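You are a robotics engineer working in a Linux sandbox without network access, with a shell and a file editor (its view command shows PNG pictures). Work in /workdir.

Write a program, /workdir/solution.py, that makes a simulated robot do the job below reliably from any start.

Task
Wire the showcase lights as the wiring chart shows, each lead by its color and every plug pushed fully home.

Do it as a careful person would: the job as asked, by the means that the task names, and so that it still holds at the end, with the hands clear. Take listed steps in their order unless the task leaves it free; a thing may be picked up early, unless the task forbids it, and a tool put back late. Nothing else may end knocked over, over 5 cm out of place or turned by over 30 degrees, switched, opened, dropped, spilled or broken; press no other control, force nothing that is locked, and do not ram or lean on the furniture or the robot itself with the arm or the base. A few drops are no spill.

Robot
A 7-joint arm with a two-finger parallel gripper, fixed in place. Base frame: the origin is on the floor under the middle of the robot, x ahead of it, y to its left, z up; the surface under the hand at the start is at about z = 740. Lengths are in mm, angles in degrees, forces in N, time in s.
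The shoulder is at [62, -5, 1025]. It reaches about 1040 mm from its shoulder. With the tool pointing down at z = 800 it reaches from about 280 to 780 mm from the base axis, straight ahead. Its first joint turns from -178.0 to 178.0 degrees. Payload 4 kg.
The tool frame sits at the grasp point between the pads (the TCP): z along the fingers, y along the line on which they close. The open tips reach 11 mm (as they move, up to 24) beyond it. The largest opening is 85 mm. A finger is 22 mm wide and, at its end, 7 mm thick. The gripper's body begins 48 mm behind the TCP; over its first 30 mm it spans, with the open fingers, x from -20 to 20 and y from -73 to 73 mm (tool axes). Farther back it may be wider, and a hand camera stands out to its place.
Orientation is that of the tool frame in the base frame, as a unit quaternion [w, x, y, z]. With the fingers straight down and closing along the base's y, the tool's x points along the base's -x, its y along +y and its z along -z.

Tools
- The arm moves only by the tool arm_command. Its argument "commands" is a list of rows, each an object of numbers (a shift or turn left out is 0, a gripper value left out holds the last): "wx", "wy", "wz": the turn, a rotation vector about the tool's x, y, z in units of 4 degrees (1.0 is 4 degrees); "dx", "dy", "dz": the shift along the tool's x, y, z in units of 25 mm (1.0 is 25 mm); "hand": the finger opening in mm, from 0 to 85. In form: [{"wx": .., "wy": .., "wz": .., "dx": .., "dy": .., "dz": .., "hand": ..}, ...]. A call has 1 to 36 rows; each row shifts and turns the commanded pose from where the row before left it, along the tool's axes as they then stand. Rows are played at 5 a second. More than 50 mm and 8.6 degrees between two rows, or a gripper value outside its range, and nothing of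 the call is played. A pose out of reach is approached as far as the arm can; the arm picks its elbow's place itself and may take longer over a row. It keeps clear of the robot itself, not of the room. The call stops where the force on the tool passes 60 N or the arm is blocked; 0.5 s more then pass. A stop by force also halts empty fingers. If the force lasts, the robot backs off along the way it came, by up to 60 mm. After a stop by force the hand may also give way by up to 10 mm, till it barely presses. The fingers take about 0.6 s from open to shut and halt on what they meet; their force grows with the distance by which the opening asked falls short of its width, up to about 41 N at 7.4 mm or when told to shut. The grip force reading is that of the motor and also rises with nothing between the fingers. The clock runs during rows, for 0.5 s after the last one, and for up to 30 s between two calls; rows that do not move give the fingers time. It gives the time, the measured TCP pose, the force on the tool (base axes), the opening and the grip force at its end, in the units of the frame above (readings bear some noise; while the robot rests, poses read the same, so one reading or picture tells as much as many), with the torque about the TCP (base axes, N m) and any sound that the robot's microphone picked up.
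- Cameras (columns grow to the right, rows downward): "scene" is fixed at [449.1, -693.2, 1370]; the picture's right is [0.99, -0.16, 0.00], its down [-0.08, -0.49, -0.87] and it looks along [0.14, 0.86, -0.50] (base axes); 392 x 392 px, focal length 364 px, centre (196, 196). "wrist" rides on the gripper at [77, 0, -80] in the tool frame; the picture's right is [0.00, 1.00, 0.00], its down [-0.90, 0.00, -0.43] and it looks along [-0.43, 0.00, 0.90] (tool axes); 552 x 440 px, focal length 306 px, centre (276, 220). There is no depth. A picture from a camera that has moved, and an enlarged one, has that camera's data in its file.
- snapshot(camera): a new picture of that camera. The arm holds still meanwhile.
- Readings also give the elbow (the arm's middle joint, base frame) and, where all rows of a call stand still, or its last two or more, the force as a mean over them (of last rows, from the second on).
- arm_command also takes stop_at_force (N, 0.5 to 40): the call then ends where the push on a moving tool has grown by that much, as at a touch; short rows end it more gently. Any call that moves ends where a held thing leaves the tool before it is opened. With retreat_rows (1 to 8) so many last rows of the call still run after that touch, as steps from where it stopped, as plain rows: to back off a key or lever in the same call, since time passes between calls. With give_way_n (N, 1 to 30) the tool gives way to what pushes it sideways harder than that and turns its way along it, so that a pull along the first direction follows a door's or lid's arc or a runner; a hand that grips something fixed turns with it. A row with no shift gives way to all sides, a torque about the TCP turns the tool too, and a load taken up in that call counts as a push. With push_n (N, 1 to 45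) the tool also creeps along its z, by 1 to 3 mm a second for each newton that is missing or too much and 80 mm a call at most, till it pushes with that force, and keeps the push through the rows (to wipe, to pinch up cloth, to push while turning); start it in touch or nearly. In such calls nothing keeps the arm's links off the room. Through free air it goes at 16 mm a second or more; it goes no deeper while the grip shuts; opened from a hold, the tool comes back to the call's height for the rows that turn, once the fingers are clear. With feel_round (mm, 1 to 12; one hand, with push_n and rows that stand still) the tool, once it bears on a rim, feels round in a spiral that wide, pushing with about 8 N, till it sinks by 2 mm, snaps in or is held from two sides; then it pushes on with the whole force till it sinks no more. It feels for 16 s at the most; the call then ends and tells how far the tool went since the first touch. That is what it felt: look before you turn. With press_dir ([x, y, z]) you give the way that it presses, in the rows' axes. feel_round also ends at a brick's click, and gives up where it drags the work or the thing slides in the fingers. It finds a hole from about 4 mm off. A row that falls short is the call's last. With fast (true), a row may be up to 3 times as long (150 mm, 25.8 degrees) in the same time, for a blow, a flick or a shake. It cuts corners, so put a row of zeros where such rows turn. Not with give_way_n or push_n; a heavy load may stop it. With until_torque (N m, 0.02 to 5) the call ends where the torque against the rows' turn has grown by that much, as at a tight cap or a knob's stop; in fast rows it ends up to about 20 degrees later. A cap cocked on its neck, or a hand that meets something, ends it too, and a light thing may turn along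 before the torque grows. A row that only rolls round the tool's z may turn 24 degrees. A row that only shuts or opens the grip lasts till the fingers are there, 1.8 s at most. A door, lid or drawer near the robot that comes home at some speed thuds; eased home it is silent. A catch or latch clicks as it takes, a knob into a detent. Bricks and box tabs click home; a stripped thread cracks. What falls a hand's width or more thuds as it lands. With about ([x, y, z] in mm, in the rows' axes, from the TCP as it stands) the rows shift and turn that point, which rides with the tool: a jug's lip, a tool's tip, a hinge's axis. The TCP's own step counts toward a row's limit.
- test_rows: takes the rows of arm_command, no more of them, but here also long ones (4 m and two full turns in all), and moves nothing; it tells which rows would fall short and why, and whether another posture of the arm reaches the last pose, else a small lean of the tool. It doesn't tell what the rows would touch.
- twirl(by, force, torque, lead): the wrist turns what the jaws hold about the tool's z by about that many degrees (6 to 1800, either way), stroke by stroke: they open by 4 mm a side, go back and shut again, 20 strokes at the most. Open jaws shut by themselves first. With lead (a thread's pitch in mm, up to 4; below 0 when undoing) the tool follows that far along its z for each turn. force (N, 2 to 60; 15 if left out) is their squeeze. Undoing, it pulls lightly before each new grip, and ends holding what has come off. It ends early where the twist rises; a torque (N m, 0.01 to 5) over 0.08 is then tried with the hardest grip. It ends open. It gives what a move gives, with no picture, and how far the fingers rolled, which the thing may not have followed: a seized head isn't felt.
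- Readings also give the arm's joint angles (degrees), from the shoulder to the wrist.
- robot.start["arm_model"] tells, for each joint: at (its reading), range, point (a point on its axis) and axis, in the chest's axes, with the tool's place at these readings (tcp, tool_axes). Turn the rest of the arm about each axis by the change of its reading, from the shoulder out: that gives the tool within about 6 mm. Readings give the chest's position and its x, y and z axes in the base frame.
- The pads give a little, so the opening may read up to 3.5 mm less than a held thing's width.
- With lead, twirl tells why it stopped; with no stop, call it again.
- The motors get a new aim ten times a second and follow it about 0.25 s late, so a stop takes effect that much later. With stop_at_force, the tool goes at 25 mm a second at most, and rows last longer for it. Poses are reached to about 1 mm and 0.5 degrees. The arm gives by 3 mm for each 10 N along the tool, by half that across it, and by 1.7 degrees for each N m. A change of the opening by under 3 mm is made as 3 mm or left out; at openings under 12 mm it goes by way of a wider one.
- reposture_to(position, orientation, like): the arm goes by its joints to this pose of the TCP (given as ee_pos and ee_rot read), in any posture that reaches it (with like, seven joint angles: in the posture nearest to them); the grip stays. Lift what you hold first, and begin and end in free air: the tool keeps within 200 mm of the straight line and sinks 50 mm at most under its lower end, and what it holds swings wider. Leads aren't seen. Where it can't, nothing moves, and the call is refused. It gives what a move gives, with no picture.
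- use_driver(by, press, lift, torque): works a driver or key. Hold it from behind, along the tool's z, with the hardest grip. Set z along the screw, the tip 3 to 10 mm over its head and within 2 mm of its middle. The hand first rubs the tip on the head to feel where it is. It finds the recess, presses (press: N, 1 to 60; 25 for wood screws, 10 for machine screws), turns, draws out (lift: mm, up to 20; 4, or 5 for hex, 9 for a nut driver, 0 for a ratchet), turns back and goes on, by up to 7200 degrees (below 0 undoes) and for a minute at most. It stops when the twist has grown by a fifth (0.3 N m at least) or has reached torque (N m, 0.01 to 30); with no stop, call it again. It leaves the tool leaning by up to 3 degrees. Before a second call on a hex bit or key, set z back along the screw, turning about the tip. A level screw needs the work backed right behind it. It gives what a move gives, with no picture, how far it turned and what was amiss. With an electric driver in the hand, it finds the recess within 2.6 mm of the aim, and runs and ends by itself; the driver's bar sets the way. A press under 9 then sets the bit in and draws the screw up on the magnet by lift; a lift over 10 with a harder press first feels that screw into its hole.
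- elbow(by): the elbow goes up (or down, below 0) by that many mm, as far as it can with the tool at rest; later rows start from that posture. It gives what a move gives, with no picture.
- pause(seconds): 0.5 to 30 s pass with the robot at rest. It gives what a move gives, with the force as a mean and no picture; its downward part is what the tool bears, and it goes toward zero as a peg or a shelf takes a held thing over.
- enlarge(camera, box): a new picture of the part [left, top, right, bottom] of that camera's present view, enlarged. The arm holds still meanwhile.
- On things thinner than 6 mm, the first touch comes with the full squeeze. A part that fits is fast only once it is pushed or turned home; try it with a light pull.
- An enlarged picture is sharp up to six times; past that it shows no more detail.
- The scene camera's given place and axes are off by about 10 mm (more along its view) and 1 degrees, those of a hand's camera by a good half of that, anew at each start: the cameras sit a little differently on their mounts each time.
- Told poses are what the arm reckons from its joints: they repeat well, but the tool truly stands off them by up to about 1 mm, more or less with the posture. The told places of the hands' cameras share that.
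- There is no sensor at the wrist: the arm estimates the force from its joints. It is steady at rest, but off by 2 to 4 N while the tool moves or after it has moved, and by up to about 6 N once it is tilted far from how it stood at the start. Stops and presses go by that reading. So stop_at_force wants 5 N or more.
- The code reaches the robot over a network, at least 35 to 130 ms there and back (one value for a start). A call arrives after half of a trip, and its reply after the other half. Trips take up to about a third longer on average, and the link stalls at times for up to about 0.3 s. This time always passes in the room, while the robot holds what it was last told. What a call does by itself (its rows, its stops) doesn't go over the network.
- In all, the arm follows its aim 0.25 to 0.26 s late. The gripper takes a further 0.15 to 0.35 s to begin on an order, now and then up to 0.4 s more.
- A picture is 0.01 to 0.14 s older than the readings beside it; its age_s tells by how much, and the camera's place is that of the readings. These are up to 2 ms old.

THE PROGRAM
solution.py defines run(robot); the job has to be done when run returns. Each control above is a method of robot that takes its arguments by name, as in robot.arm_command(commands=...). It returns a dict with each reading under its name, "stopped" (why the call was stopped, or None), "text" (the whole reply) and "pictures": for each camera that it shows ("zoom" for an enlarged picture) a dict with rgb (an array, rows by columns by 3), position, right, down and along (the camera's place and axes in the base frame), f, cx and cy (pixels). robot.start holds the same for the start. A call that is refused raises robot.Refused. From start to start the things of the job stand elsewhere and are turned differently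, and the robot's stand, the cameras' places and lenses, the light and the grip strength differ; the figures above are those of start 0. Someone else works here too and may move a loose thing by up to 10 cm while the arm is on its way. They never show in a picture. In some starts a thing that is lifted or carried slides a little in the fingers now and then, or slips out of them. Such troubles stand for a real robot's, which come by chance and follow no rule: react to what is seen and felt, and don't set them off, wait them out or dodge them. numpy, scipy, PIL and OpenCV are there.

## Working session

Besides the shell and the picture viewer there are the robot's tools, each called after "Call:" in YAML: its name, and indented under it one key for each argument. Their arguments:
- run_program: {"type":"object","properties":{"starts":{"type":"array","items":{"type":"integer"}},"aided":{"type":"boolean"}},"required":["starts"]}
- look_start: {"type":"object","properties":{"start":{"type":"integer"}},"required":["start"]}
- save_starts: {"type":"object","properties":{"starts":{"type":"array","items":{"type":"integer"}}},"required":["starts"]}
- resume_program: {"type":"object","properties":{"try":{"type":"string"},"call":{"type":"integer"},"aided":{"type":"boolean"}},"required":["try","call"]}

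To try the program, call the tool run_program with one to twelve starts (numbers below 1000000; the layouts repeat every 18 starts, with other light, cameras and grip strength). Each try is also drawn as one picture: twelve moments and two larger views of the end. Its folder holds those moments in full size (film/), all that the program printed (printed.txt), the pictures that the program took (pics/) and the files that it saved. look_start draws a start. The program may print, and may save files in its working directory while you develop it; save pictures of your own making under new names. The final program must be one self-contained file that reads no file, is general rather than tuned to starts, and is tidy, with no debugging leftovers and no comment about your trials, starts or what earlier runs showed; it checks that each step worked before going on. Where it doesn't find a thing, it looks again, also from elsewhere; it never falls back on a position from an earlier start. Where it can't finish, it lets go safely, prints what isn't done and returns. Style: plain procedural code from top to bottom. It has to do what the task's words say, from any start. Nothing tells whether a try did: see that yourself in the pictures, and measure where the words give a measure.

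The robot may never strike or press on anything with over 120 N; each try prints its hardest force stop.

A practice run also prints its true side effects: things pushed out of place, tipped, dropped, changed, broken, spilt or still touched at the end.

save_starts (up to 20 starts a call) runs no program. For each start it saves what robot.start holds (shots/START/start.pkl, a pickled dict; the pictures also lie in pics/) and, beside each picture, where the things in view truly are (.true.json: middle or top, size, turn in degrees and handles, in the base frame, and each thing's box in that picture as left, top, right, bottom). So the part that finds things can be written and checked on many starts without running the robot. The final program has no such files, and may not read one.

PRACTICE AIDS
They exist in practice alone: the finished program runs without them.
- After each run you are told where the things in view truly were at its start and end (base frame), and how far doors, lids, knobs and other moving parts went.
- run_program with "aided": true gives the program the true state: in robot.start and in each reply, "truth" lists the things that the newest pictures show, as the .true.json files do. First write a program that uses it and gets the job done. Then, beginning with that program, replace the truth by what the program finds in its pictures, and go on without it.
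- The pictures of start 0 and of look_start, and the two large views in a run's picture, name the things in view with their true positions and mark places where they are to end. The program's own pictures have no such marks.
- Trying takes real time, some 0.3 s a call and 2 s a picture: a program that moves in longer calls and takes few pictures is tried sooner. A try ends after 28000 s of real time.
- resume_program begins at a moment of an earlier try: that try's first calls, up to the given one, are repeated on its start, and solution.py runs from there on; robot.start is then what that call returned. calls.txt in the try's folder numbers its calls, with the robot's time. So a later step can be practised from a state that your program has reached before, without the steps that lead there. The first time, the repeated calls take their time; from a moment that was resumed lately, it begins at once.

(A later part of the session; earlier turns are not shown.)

View /workdir/view/scenes0.png

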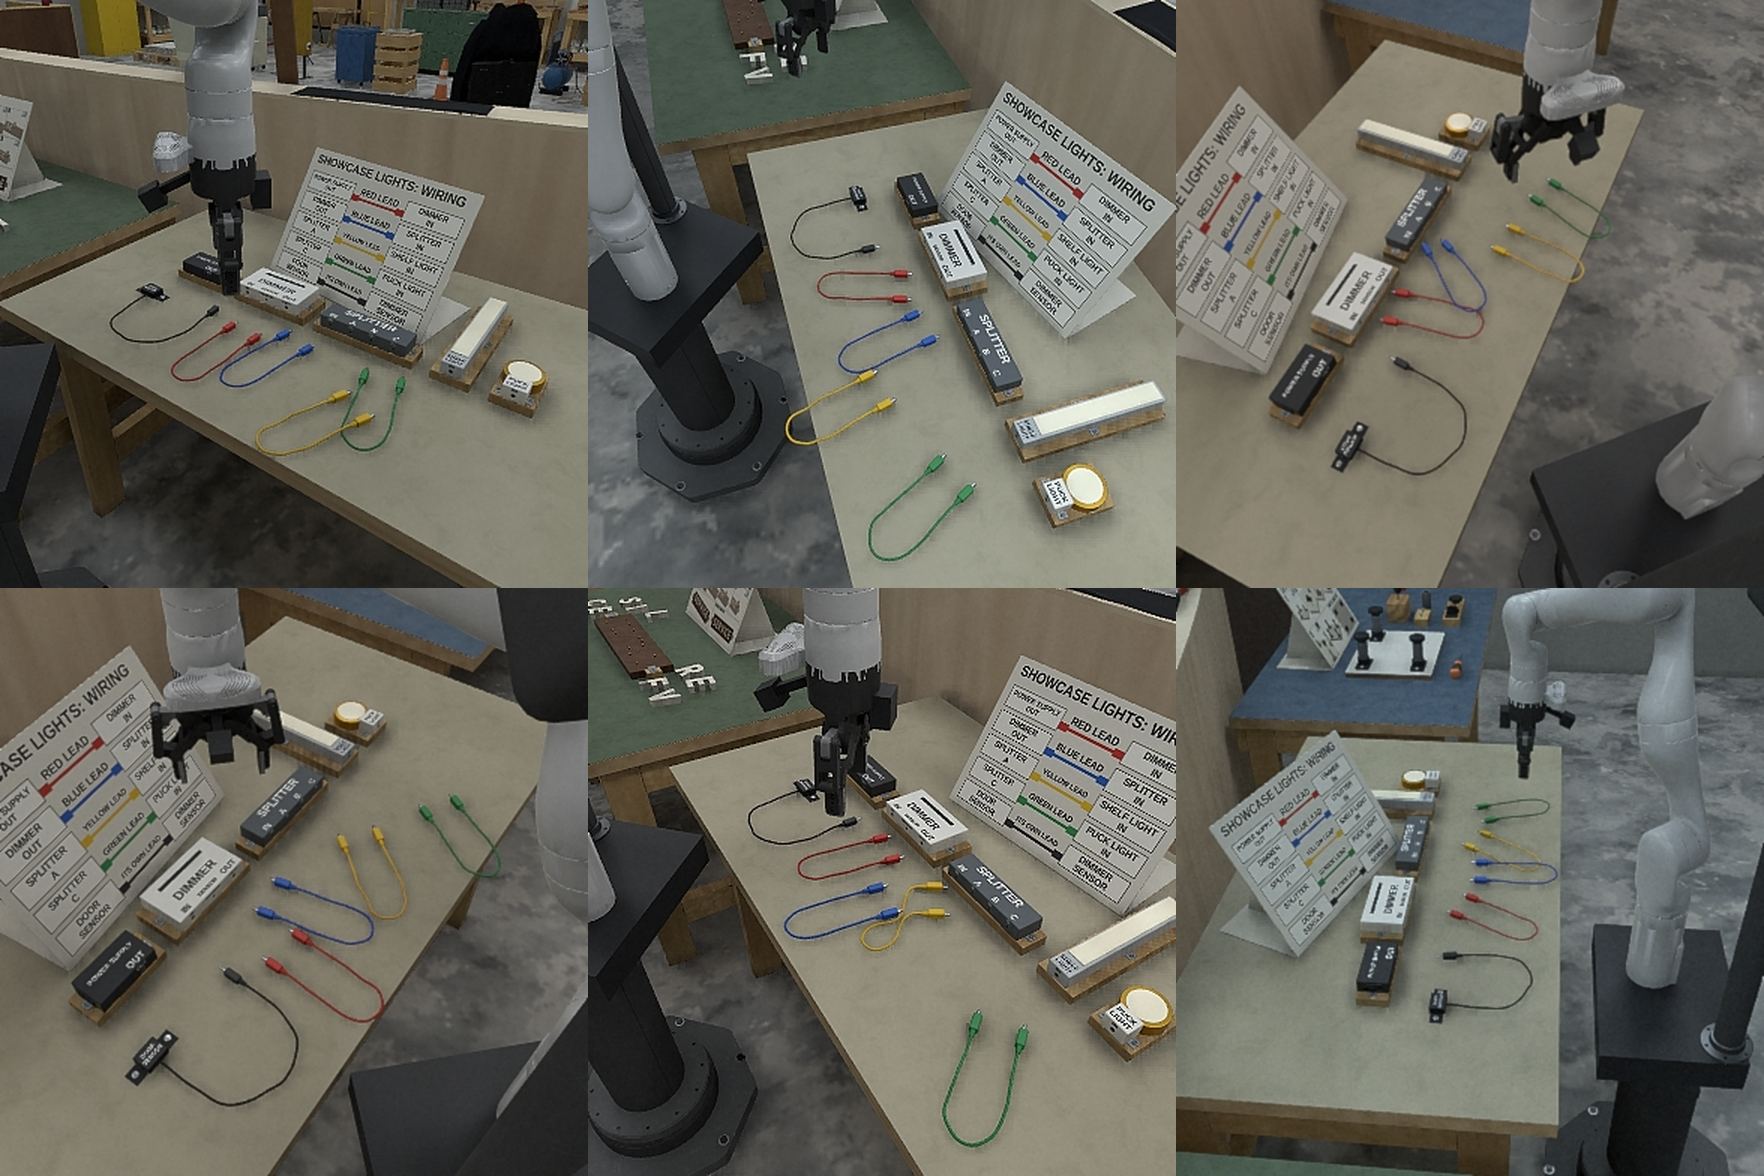

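View /workdir/view/wrists0.png

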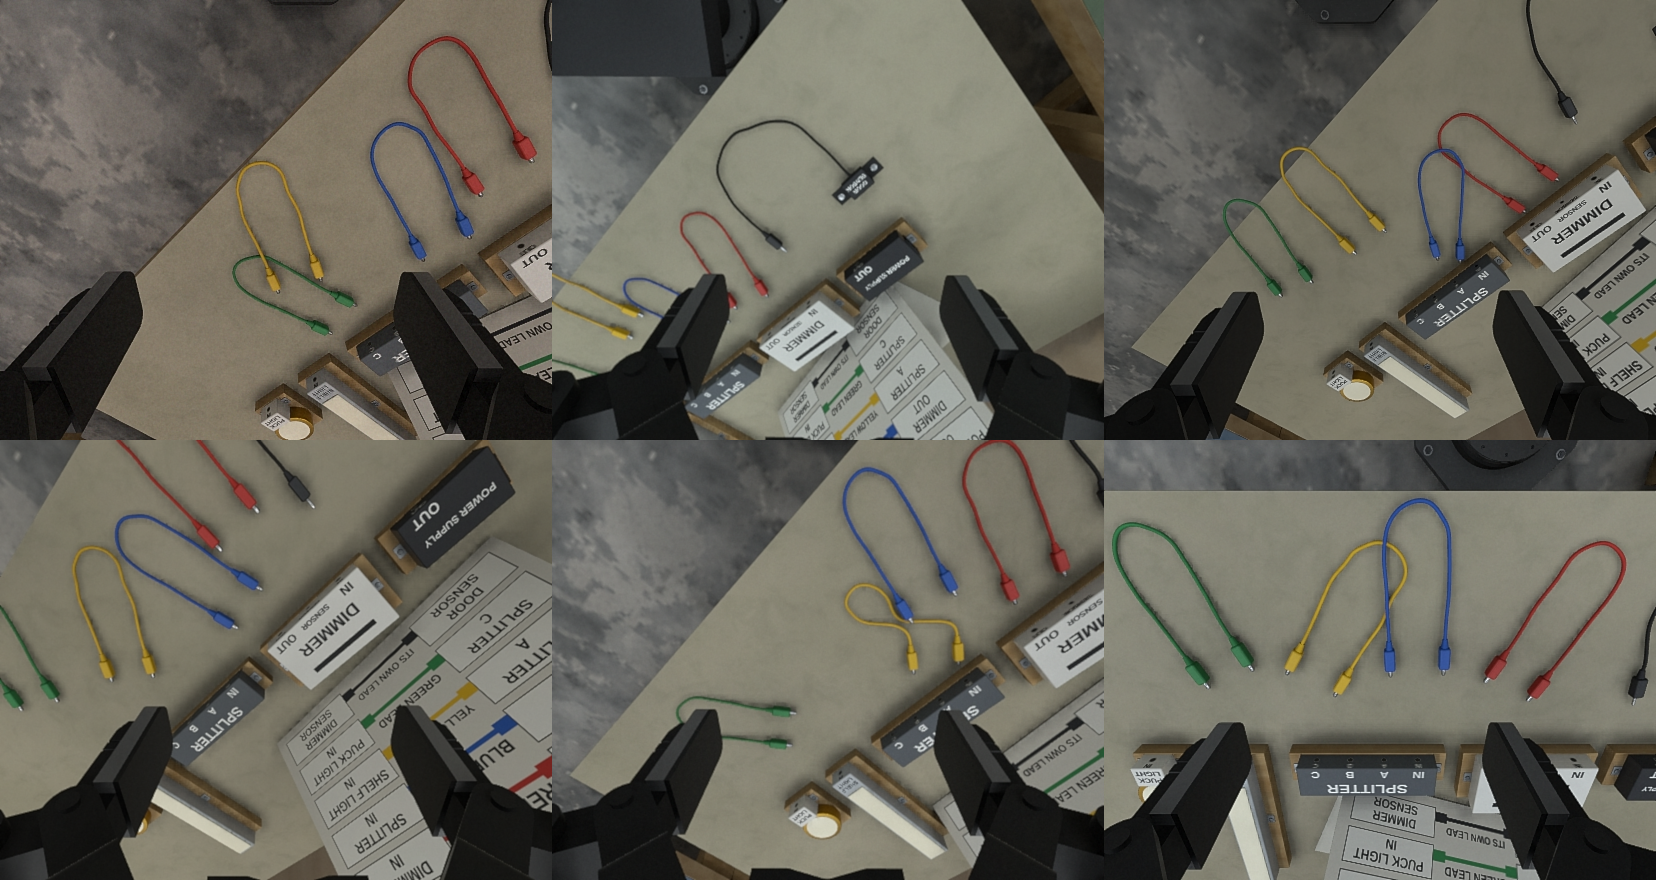

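View /workdir/view/scenes1.png

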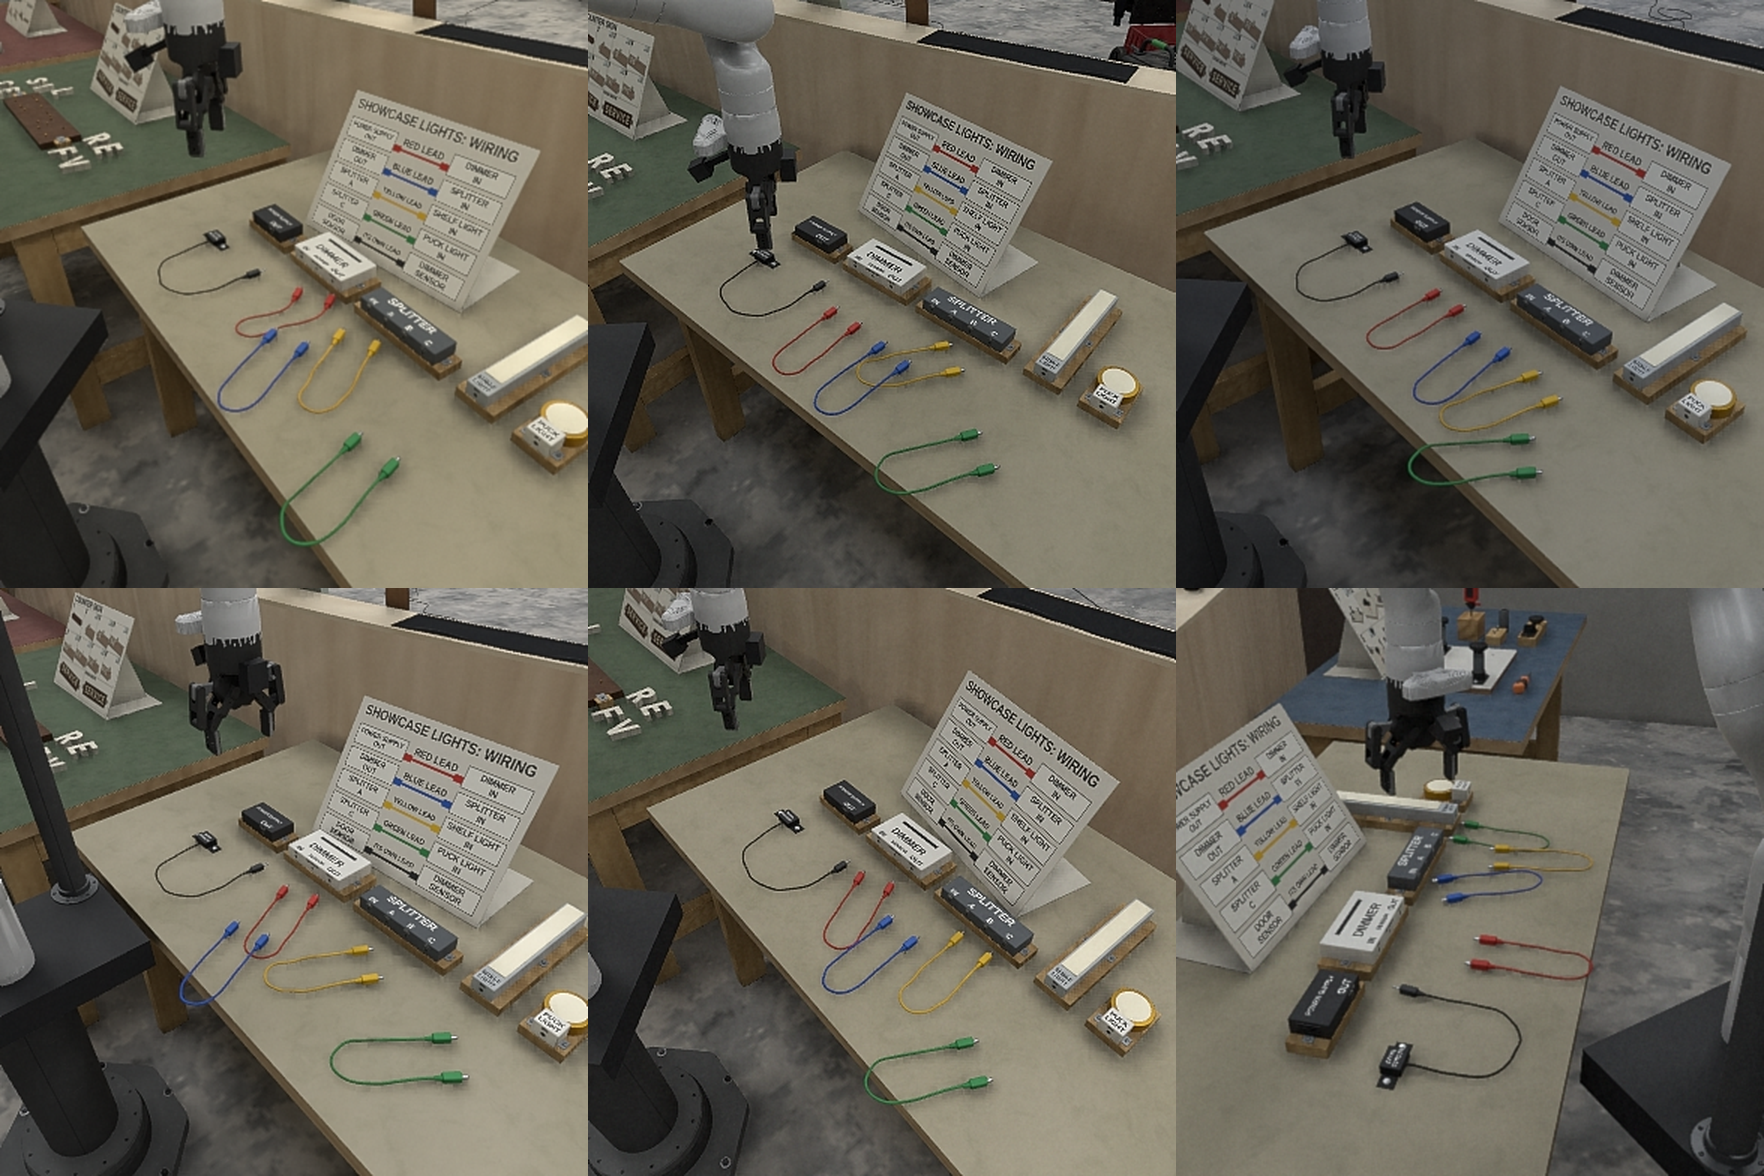

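View /workdir/view/scenes2.png

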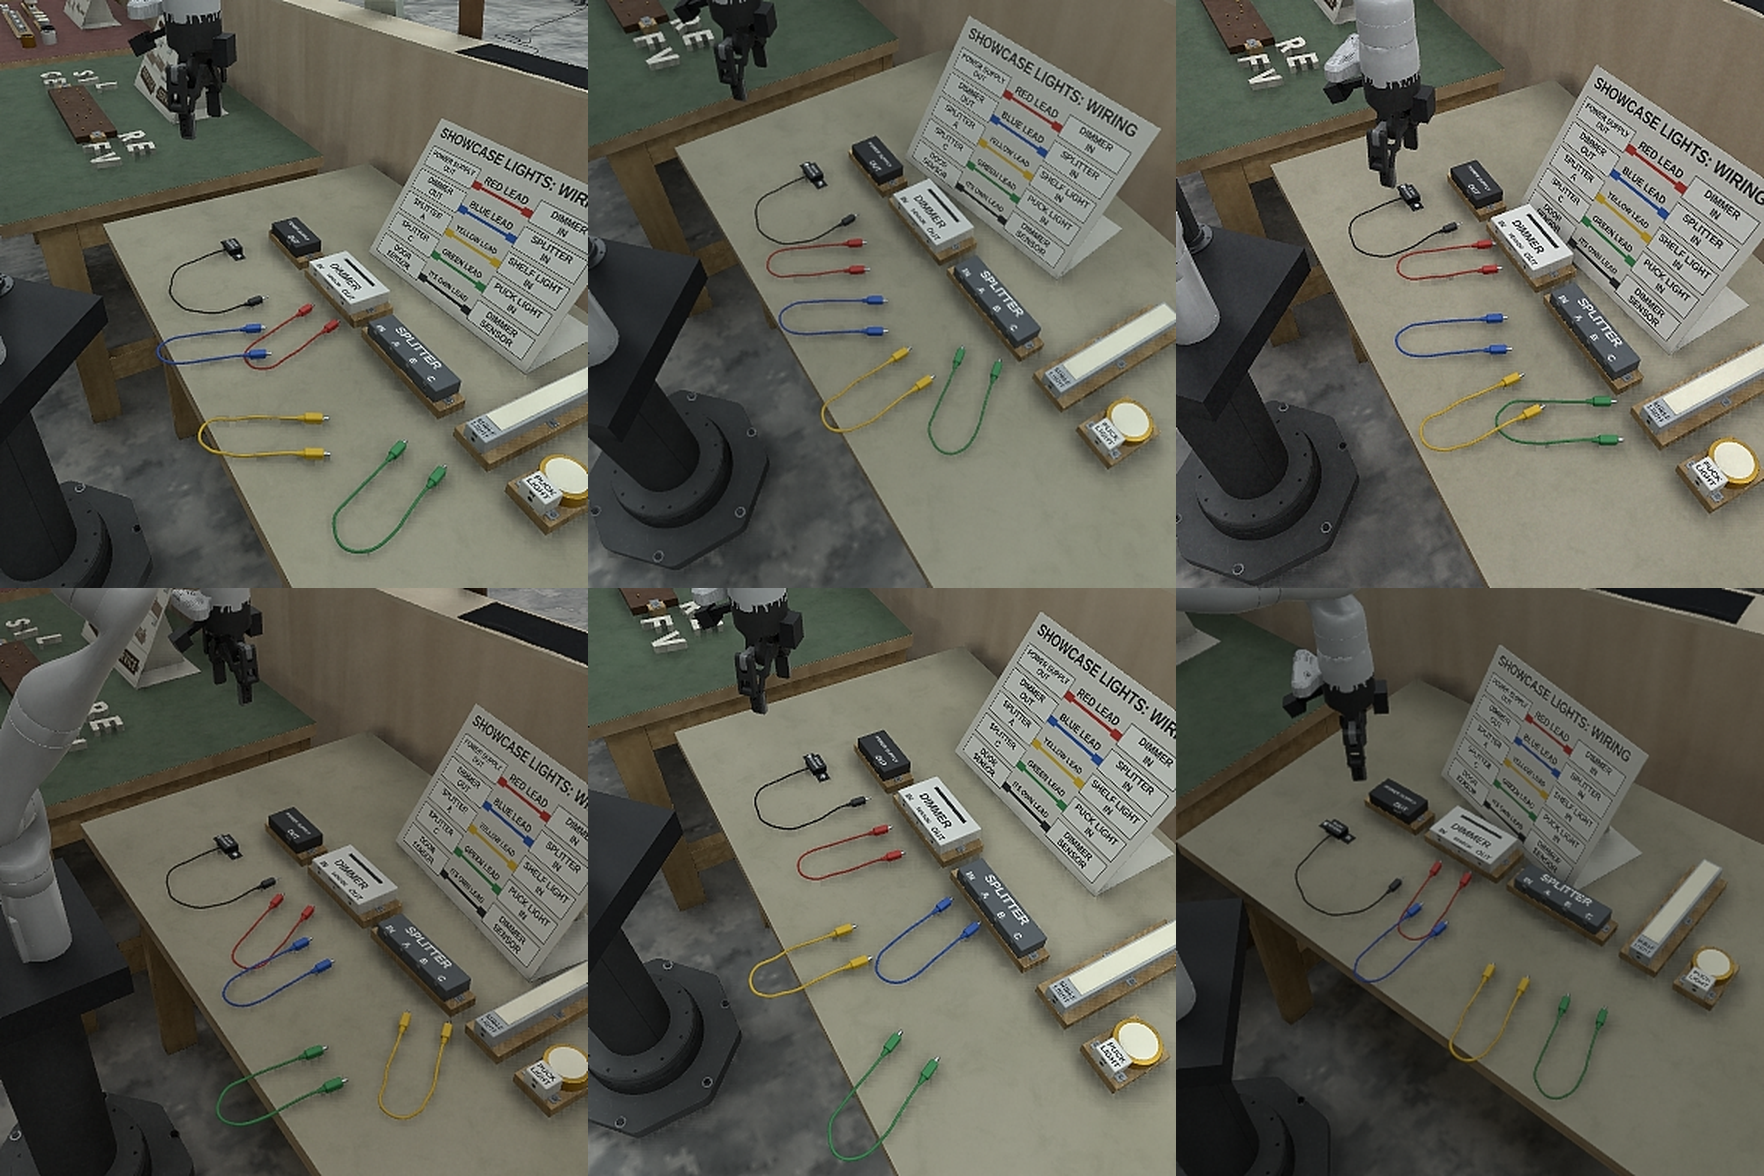

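View /workdir/view/wrists1.png

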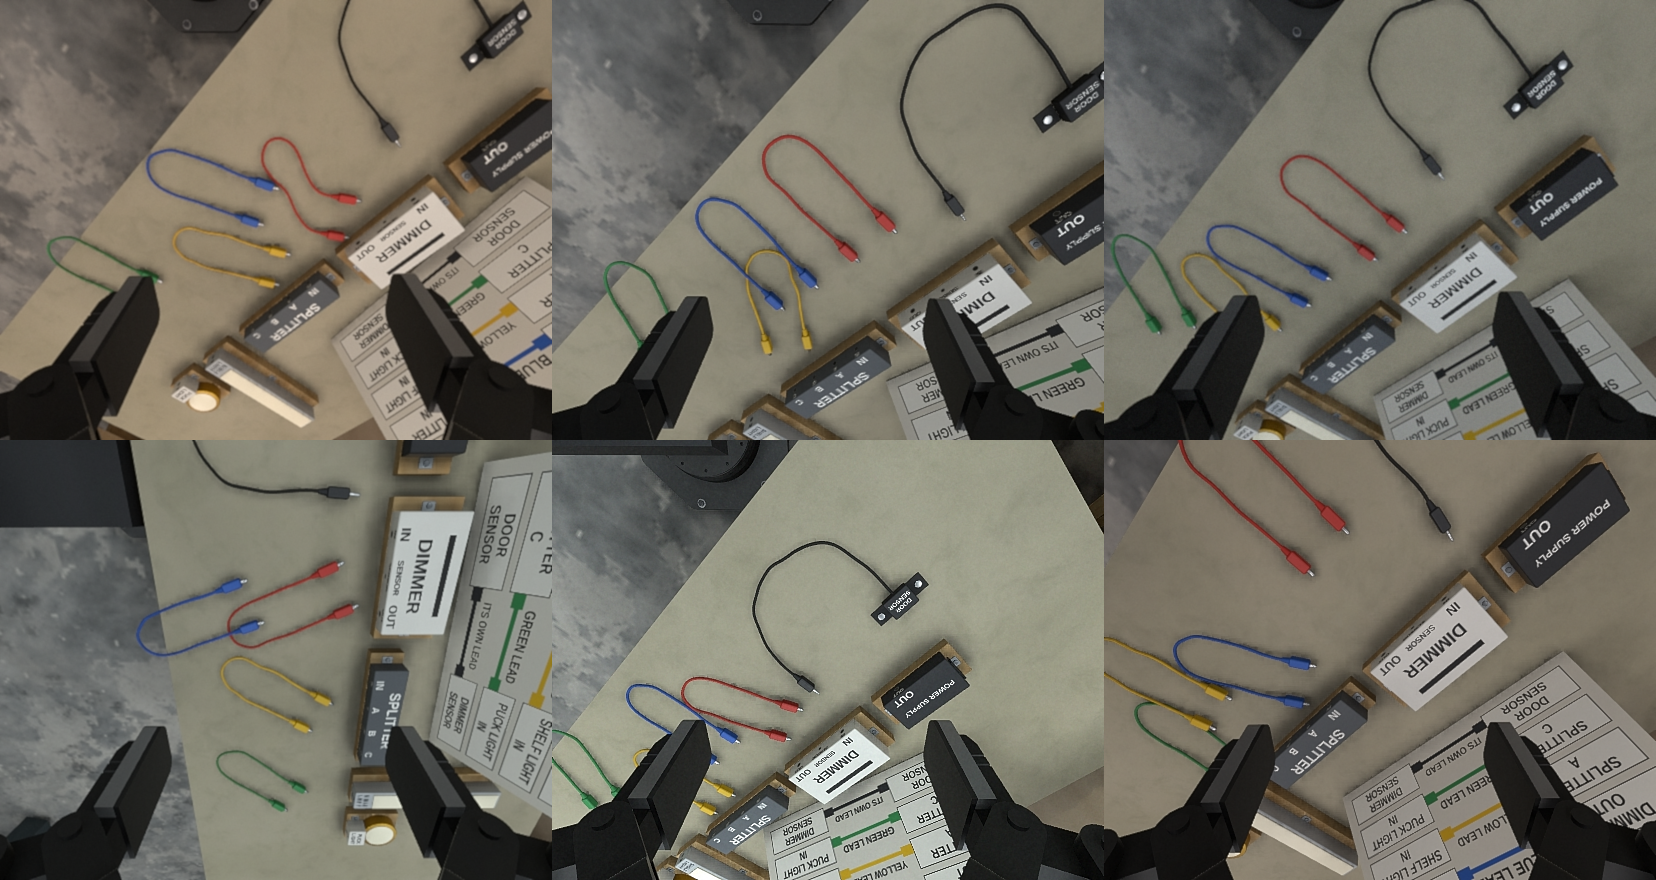

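View /workdir/view/wrists2.png

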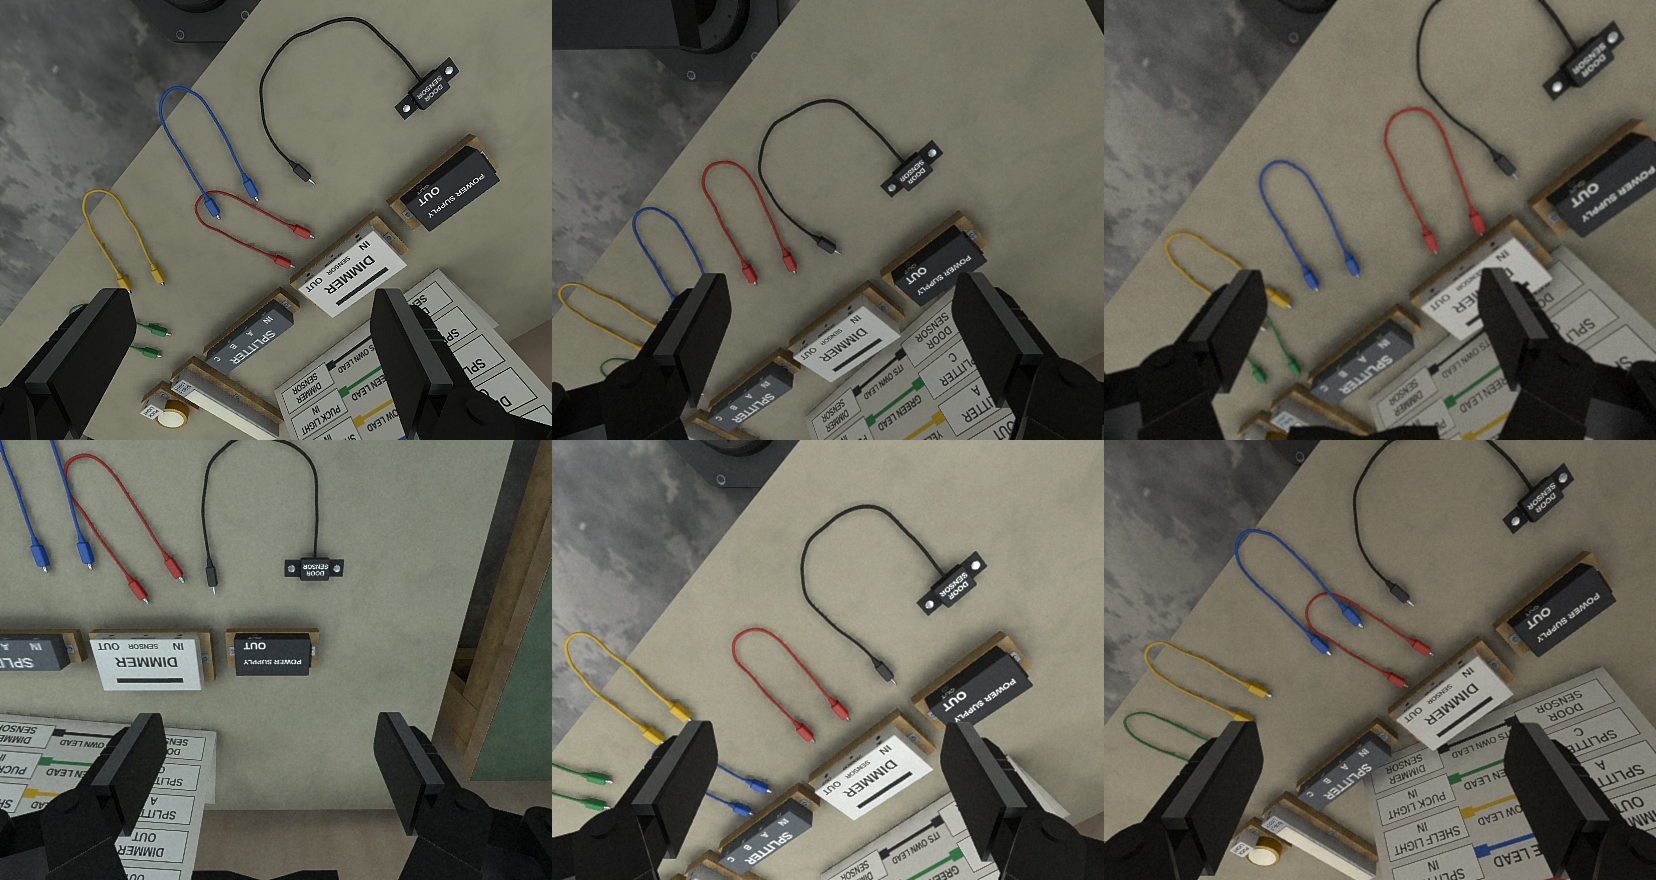

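```bash
cd /workdir; python3 -c "
import json,pickle
for s in range(18):
    d=pickle.load(open(f'shots/{s}/start.pkl','rb'))
    print(s,d['ee_pos'],d['ee_rot'],d['joint angles'],'f',d['pictures']['wrist']['f'],d['pictures']['scene']['f'],d['pictures']['scene']['position'], d['width'])
    th={}
    for c in ('scene','wrist'):
        for t in json.load(open(f'shots/{s}/pics/000_{c}.true.json'))['things']:
            th[(t['name'],tuple(t['centre']))]=t
    print('    ',[(k[0],[int(a) for a in k[1]],t.get('yaw'),t.get('tilt')) for k,t in th.items() if 'lead' not in k[0]])
"; python3 -c "import cv2,scipy,numpy,PIL;print(cv2.__version__,scipy.__version__,numpy.__version__,PIL.__version__)"; python3 -c "import matplotlib" ; python3 -c "import torch"; python3 -c "import sklearn"; which gcc g++
```

```text
0 [482.0, -79.2, 1033.0] [-0.001, 0.0, 1.0, 0.0] [17.3, 19.6, 39.4, 88.9, -12.7, 76.2, -156.5] f 305.8 364.4 [ 449.1 -693.2 1370. ] 85.2
     [('red plug', [492, 209, 746], -48.0, 90), ('red plug', [535, 162, 746], -48.0, 90), ('blue plug', [593, 166, 746], -57.0, 90), ('blue plug', [627, 112, 746], -57.0, 90), ('yellow plug', [658, -21, 746], -70.0, 90), ('yellow plug', [680, -82, 746], -70.0, 90), ('green plug', [713, 22, 746], -30.0, 90), ('green plug', [769, -11, 746], -30.0, 90), ('black plug', [465, 277, 746], -39.0, 90)]
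1 [237.3, 369.1, 1085.4] [0.0, -0.001, 1.0, 0.0] [63.3, 13.5, -1.2, 83.7, 0.3, 82.8, 115.7] f 305.8 375.3 [ 786.5 -403.4 1613.2] 85.2
     [('red plug', [491, 251, 746], -65.0, 90), ('red plug', [519, 193, 746], -65.0, 90), ('blue plug', [558, 168, 746], -35.0, 90), ('blue plug', [610, 132, 746], -35.0, 90), ('yellow plug', [544, 11, 746], -32.0, 90), ('yellow plug', [598, -23, 746], -32.0, 90), ('green plug', [720, -75, 746], -19.0, 90), ('green plug', [780, -96, 746], -19.0, 90), ('black plug', [402, 281, 746], -45.0, 90)]
2 [447.5, 106.0, 1103.2] [0.0, 0.0, 1.0, 0.0] [-29.4, 24.4, -68.9, 80.7, 22.7, 90.0, 142.3] f 305.8 368.2 [ -21.4  388.8 1619.9] 85.2
     [('red plug', [502, 352, 746], -33.0, 90), ('red plug', [553, 314, 746], -32.0, 90), ('blue plug', [635, 238, 746], -84.0, 90), ('blue plug', [630, 196, 746], -71.0, 90), ('yellow plug', [581, 102, 746], -50.0, 90), ('yellow plug', [622, 53, 746], -50.0, 90), ('green plug', [678, -21, 746], -63.0, 90), ('green plug', [707, -78, 746], -63.0, 90), ('black plug', [414, 359, 746], -50.0, 90)]
3 [431.5, 329.5, 1066.2] [-0.001, 0.0, 1.0, -0.001] [41.4, 25.9, -0.1, 69.1, 0.1, 85.1, 138.5] f 305.8 433.4 [-146.3  338.5 1587.3] 85.1
     [('red plug', [341, 293, 746], -48.0, 90), ('red plug', [385, 245, 746], -48.0, 90), ('blue plug', [438, 291, 746], -33.0, 90), ('blue plug', [491, 256, 746], -33.0, 90), ('yellow plug', [559, 141, 746], -84.0, 90), ('yellow plug', [566, 78, 746], -84.0, 90), ('green plug', [602, -19, 746], -76.0, 90), ('green plug', [618, -81, 746], -76.0, 90), ('black plug', [336, 357, 746], -46.0, 90), ('wiring chart', [609, 536, 873], -39.0, 0)]
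4 [519.1, -0.1, 1055.7] [0.001, 0.001, 1.0, 0.0] [135.7, -48.6, 85.4, 80.6, 49.3, 99.5, 138.3] f 305.8 387.8 [ 696.2 -561.4 1459.3] 85.1
     [('red plug', [491, 286, 746], -56.0, 90), ('red plug', [527, 233, 746], -56.0, 90), ('blue plug', [517, 152, 746], -55.0, 90), ('blue plug', [553, 100, 747], -55.0, 90), ('yellow plug', [613, 181, 746], -77.0, 90), ('yellow plug', [627, 119, 746], -77.0, 90), ('green plug', [716, -74, 746], -8.0, 90), ('green plug', [779, -83, 746], -8.0, 90), ('black plug', [424, 322, 746], -45.0, 90)]
5 [321.6, -328.5, 996.5] [0.001, -0.001, 1.0, 0.0] [-51.6, 17.8, 0.2, 94.4, -0.2, 67.7, -128.1] f 305.8 538.5 [ 300.3 1135.8 1817.9] 85.3
     [('red plug', [445, -127, 746], -115.0, 90), ('red plug', [418, -185, 746], -115.0, 90), ('blue plug', [405, -247, 746], -87.0, 90), ('blue plug', [408, -312, 746], -87.0, 90), ('yellow plug', [439, -369, 746], -120.0, 90), ('yellow plug', [408, -425, 746], -120.0, 90), ('green plug', [401, -484, 746], -67.0, 90), ('green plug', [426, -544, 746], -67.0, 90), ('black plug', [447, -3, 746], -82.0, 90)]
6 [411.5, 205.0, 1095.3] [0.0, 0.0, 1.0, 0.0] [6.3, 15.6, -32.2, 81.8, 8.3, 85.0, 141.7] f 305.8 386.2 [ 677.6 -544.6 1415. ] 85.3
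     [('red plug', [511, 315, 746], -11.0, 90), ('red plug', [574, 303, 746], -11.0, 90), ('blue plug', [487, 192, 746], -22.0, 90), ('blue plug', [546, 168, 746], -22.0, 90), ('yellow plug', [603, 211, 746], -17.0, 90), ('yellow plug', [664, 192, 746], -17.0, 90), ('green plug', [650, -6, 746], -32.0, 90), ('green plug', [704, -40, 746], -32.0, 90), ('black plug', [415, 367, 746], -48.0, 90)]
7 [438.2, 139.2, 1012.6] [0.0, 0.0, 1.0, 0.0] [-11.3, 20.0, -42.8, 94.3, 14.2, 71.3, 145.7] f 305.8 362.8 [ 558.5 -556.3 1489.7] 85.3
     [('red plug', [521, 217, 746], -45.0, 90), ('red plug', [566, 172, 746], -45.0, 90), ('blue plug', [609, 118, 746], -51.0, 90), ('blue plug', [650, 68, 746], -51.0, 90), ('yellow plug', [728, 115, 746], -81.0, 90), ('yellow plug', [738, 52, 746], -81.0, 90), ('green plug', [743, -80, 746], -78.0, 90), ('green plug', [756, -142, 746], -78.0, 90), ('black plug', [499, 302, 746], -49.0, 90)]
8 [398.2, 181.7, 1061.6] [0.0, 0.0, 1.0, 0.0] [-0.2, 13.6, -35.9, 91.0, 8.1, 78.1, 143.4] f 305.8 526.8 [ 680.  -937.4 1603.3] 85.2
     [('red plug', [513, 205, 746], -42.0, 90), ('red plug', [561, 162, 746], -42.0, 90), ('blue plug', [597, 88, 746], -36.0, 90), ('blue plug', [649, 51, 746], -36.0, 90), ('yellow plug', [696, 1, 746], -60.0, 90), ('yellow plug', [728, -54, 746], -59.0, 90), ('green plug', [685, -137, 746], -79.0, 90), ('green plug', [697, -199, 746], -79.0, 90), ('black plug', [430, 254, 746], -50.0, 90)]
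9 [227.0, 400.9, 1089.0] [0.001, 0.001, 1.0, 0.001] [70.5, 16.5, 4.6, 78.8, -1.3, 84.5, 113.9] f 305.8 385.4 [ 909.8  -39.4 1465.4] 85.0
     [('red plug', [216, 471, 746], 24.0, 90), ('red plug', [274, 497, 746], 24.0, 90), ('blue plug', [237, 340, 746], 20.0, 90), ('blue plug', [297, 362, 746], 20.0, 90), ('yellow plug', [422, 476, 746], -30.0, 90), ('yellow plug', [477, 444, 746], -30.0, 90), ('green plug', [624, 444, 746], -38.0, 90), ('green plug', [675, 405, 746], -38.0, 90), ('black plug', [125, 479, 746], -5.0, 90), ('wiring chart', [298, 756, 873], 3.0, 0)]
10 [308.3, 341.7, 1070.3] [0.001, 0.0, 1.0, 0.001] [50.9, 15.5, -4.0, 83.8, 1.1, 80.6, 125.0] f 305.8 376.8 [ 604.3 -470.6 1562.1] 85.2
     [('red plug', [508, 285, 746], -20.0, 90), ('red plug', [568, 262, 746], -20.0, 90), ('blue plug', [568, 180, 746], -41.0, 90), ('blue plug', [615, 137, 746], -42.0, 90), ('yellow plug', [697, 155, 746], -39.0, 90), ('yellow plug', [747, 114, 746], -39.0, 90), ('green plug', [709, -47, 746], -73.0, 90), ('green plug', [728, -108, 746], -72.0, 90), ('black plug', [468, 314, 746], -42.0, 90)]
11 [459.7, 290.3, 1037.2] [0.0, 0.001, 1.0, 0.0] [28.9, 26.7, -11.5, 74.0, 5.2, 79.8, 139.9] f 305.8 538.5 [-441.6  731.5 1514.6] 85.1
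     [('red plug', [382, 243, 746], -43.0, 90), ('red plug', [429, 199, 746], -43.0, 90), ('blue plug', [561, 184, 746], -14.0, 90), ('blue plug', [623, 169, 746], -14.0, 90), ('yellow plug', [606, 61, 746], -34.0, 90), ('yellow plug', [659, 26, 746], -34.0, 90), ('green plug', [730, 75, 746], -51.0, 90), ('green plug', [770, 25, 746], -51.0, 90), ('black plug', [386, 363, 746], -52.0, 90), ('wiring chart', [758, 449, 873], -49.0, 0)]
12 [391.8, 240.7, 1102.9] [0.0, 0.0, 1.0, 0.0] [22.2, 14.3, -18.2, 80.3, 4.4, 86.2, 139.8] f 305.8 389.6 [ 780.1 -533.9 1428.2] 85.1
     [('red plug', [544, 287, 746], -28.0, 90), ('red plug', [600, 257, 746], -28.0, 90), ('blue plug', [471, 209, 746], -64.0, 90), ('blue plug', [501, 149, 747], -65.0, 89), ('yellow plug', [627, 44, 746], -74.0, 90), ('yellow plug', [645, -17, 746], -74.0, 90), ('green plug', [756, 25, 746], -25.0, 90), ('green plug', [814, -3, 746], -25.0, 90), ('black plug', [448, 286, 746], -42.0, 90)]
13 [259.2, 379.6, 1036.8] [0.0, 0.0, 1.0, 0.0] [60.0, 17.4, -2.8, 87.5, 0.9, 75.2, 117.1] f 305.8 394.7 [ 665.6 -372.5 1601.3] 85.3
     [('red plug', [438, 317, 746], -71.0, 90), ('red plug', [458, 256, 746], -71.0, 90), ('blue plug', [507, 198, 746], -76.0, 90), ('blue plug', [523, 136, 746], -76.0, 90), ('yellow plug', [575, 102, 746], -41.0, 90), ('yellow plug', [624, 61, 746], -41.0, 90), ('green plug', [671, 122, 746], -9.0, 90), ('green plug', [734, 112, 746], -9.0, 90), ('black plug', [410, 372, 746], -37.0, 90)]
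14 [387.7, 191.1, 1014.7] [0.0, 0.0, 1.0, 0.0] [2.0, 14.9, -35.4, 98.3, 9.1, 69.7, 140.2] f 305.8 415.7 [ 696.  -481.4 1579. ] 85.1
     [('red plug', [485, 318, 746], -65.0, 90), ('red plug', [512, 260, 746], -65.0, 90), ('blue plug', [549, 154, 746], -69.0, 90), ('blue plug', [572, 95, 746], -69.0, 90), ('yellow plug', [607, 45, 746], -46.0, 90), ('yellow plug', [651, -1, 746], -46.0, 90), ('green plug', [749, 48, 746], -73.0, 90), ('green plug', [768, -14, 746], -73.0, 90), ('black plug', [410, 343, 746], -44.0, 90), ('wiring chart', [742, 376, 873], -40.0, 0)]
15 [459.5, 18.8, 1102.2] [0.0, 0.0, 1.0, 0.0] [-45.8, 34.8, -88.2, 81.2, 35.0, 96.2, 142.4] f 305.8 538.5 [  -77.1 -1099.1  1706.6] 85.1
     [('red plug', [450, -122, 746], -62.0, 90), ('red plug', [481, -179, 746], -62.0, 90), ('blue plug', [429, -240, 747], -86.0, 90), ('blue plug', [433, -304, 746], -87.0, 90), ('yellow plug', [475, -469, 746], -51.0, 90), ('yellow plug', [516, -519, 746], -51.0, 90), ('green plug', [326, -446, 746], -96.0, 90), ('green plug', [319, -510, 746], -96.0, 90), ('black plug', [464, -70, 746], -86.0, 90)]
16 [374.5, 266.3, 1022.9] [-0.001, 0.001, 1.0, -0.001] [30.5, 16.3, -12.6, 92.0, 3.7, 72.1, 136.1] f 305.8 404.8 [ 746.8 -428.  1593.8] 85.1
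     [('red plug', [545, 282, 746], -52.0, 90), ('red plug', [585, 231, 746], -52.0, 90), ('blue plug', [694, 154, 746], -33.0, 90), ('blue plug', [748, 120, 746], -33.0, 90), ('yellow plug', [551, 57, 746], -49.0, 90), ('yellow plug', [593, 8, 746], -49.0, 90), ('green plug', [679, -102, 746], -20.0, 90), ('green plug', [739, -124, 746], -20.0, 90), ('black plug', [485, 340, 746], -49.0, 90)]
17 [419.4, 188.8, 1080.6] [0.0, 0.0, 1.0, 0.0] [3.4, 15.8, -32.5, 84.3, 8.5, 82.4, 144.0] f 305.8 521.1 [ 498.5 -754.7 1839.1] 85.3
     [('red plug', [527, 246, 746], -33.0, 90), ('red plug', [581, 211, 746], -33.0, 90), ('blue plug', [480, 147, 746], -48.0, 90), ('blue plug', [523, 100, 746], -48.0, 90), ('yellow plug', [600, -3, 746], -32.0, 90), ('yellow plug', [654, -37, 746], -32.0, 90), ('green plug', [716, -81, 746], -29.0, 90), ('green plug', [773, -112, 746], -29.0, 90), ('black plug', [450, 214, 746], -41.0, 90)]
4.12.0 1.16.1 2.3.5 12.3.0Traceback (most recent call last):
  File "<string>", line 1, in <module>
    import matplotlib
ModuleNotFoundError: No module named 'matplotlib'
Traceback (most recent call last):
  File "<string>", line 1, in <module>
    import torch
ModuleNotFoundError: No module named 'torch'
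Traceback (most recent call last):
  File "<string>", line 1, in <module>
    import sklearn
ModuleNotFoundError: No module named 'sklearn'
which: no gcc in (/usr/local/sbin:/usr/local/bin:/usr/sbin:/usr/bin:/sbin:/bin)
which: no g++ in (/usr/local/sbin:/usr/local/bin:/usr/sbin:/usr/bin:/sbin:/bin)
```

```bash
cd /workdir; mkdir -p dev; cat > dev/util.py <<'EOF'
import numpy as np, cv2, json, pickle
from PIL import Image
def load(path):
    j=json.load(open(path.replace('.png','.json')))
    d={k:(np.array(v,float) if isinstance(v,list) else v) for k,v in j.items()}
    d['rgb']=np.array(Image.open(path).convert('RGB'))
    return d
def proj(c,P):
    P=np.asarray(P,float)-c['position']
    z=P@c['along']
    return np.stack([c['cx']+c['f']*(P@c['right'])/z,c['cy']+c['f']*(P@c['down'])/z],-1)
def ray(c,uv):
    uv=np.asarray(uv,float)
    return c['along']+((uv[...,0:1]-c['cx'])/c['f'])*c['right']+((uv[...,1:2]-c['cy'])/c['f'])*c['down']
def onz(c,uv,z):
    r=ray(c,uv); return c['position']+r*((z-c['position'][2])/r[...,2:3])
def top(c,z,o,yaw,ur,vr,res):
    # u to the right (seen from the robot), v ahead
    f=np.array([np.cos(yaw),np.sin(yaw),0]); r=np.array([np.sin(yaw),-np.cos(yaw),0])
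    U,V=np.meshgrid(np.arange(ur[0],ur[1],res),np.arange(vr[1],vr[0],-res))
    P=np.array([o[0],o[1],z])+U[...,None]*r+V[...,None]*f
    uv=proj(c,P).astype(np.float32)-0.5
    return cv2.remap(c['rgb'],uv[...,0],uv[...,1],cv2.INTER_CUBIC)
def sheet(ims,cols,path=None):
    h=max(i.shape[0] for i in ims); w=max(i.shape[1] for i in ims)
    rows=(len(ims)+cols-1)//cols
    S=np.zeros((rows*h,cols*w,3),np.uint8)
    for k,i in enumerate(ims):
        if i.ndim==2: i=np.repeat(i[...,None],3,2)
        S[(k//cols)*h:(k//cols)*h+i.shape[0],(k%cols)*w:(k%cols)*w+i.shape[1]]=i
    if path: Image.fromarray(S).save(path)
    return S
EOF
python3 -c "
import sys; sys.path.insert(0,'dev')
from util import *
ims=[]
for s,yaw in ((0,46),(5,0),(9,86),(15,0)):
  for c in ('scene','wrist'):
    cam=load(f'shots/{s}/pics/000_{c}.png')
    im=top(cam,765,(0,0),np.radians(yaw),(-300,800),(200,900),1.3)
    for u in range(-300,800,100): cv2.line(im,(int((u+300)/1.3),0),(int((u+300)/1.3),10),(255,0,0)); cv2.putText(im,str(u),(int((u+300)/1.3),22),0,0.4,(255,255,0))
    for v in range(200,900,100): cv2.line(im,(0,int((900-v)/1.3)),(10,int((900-v)/1.3)),(255,0,0)); cv2.putText(im,str(v),(12,int((900-v)/1.3)),0,0.4,(255,255,0))
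    ims.append(im)
sheet(ims[:6],2,'view/a.png')
"
```

```text
(no output)
```

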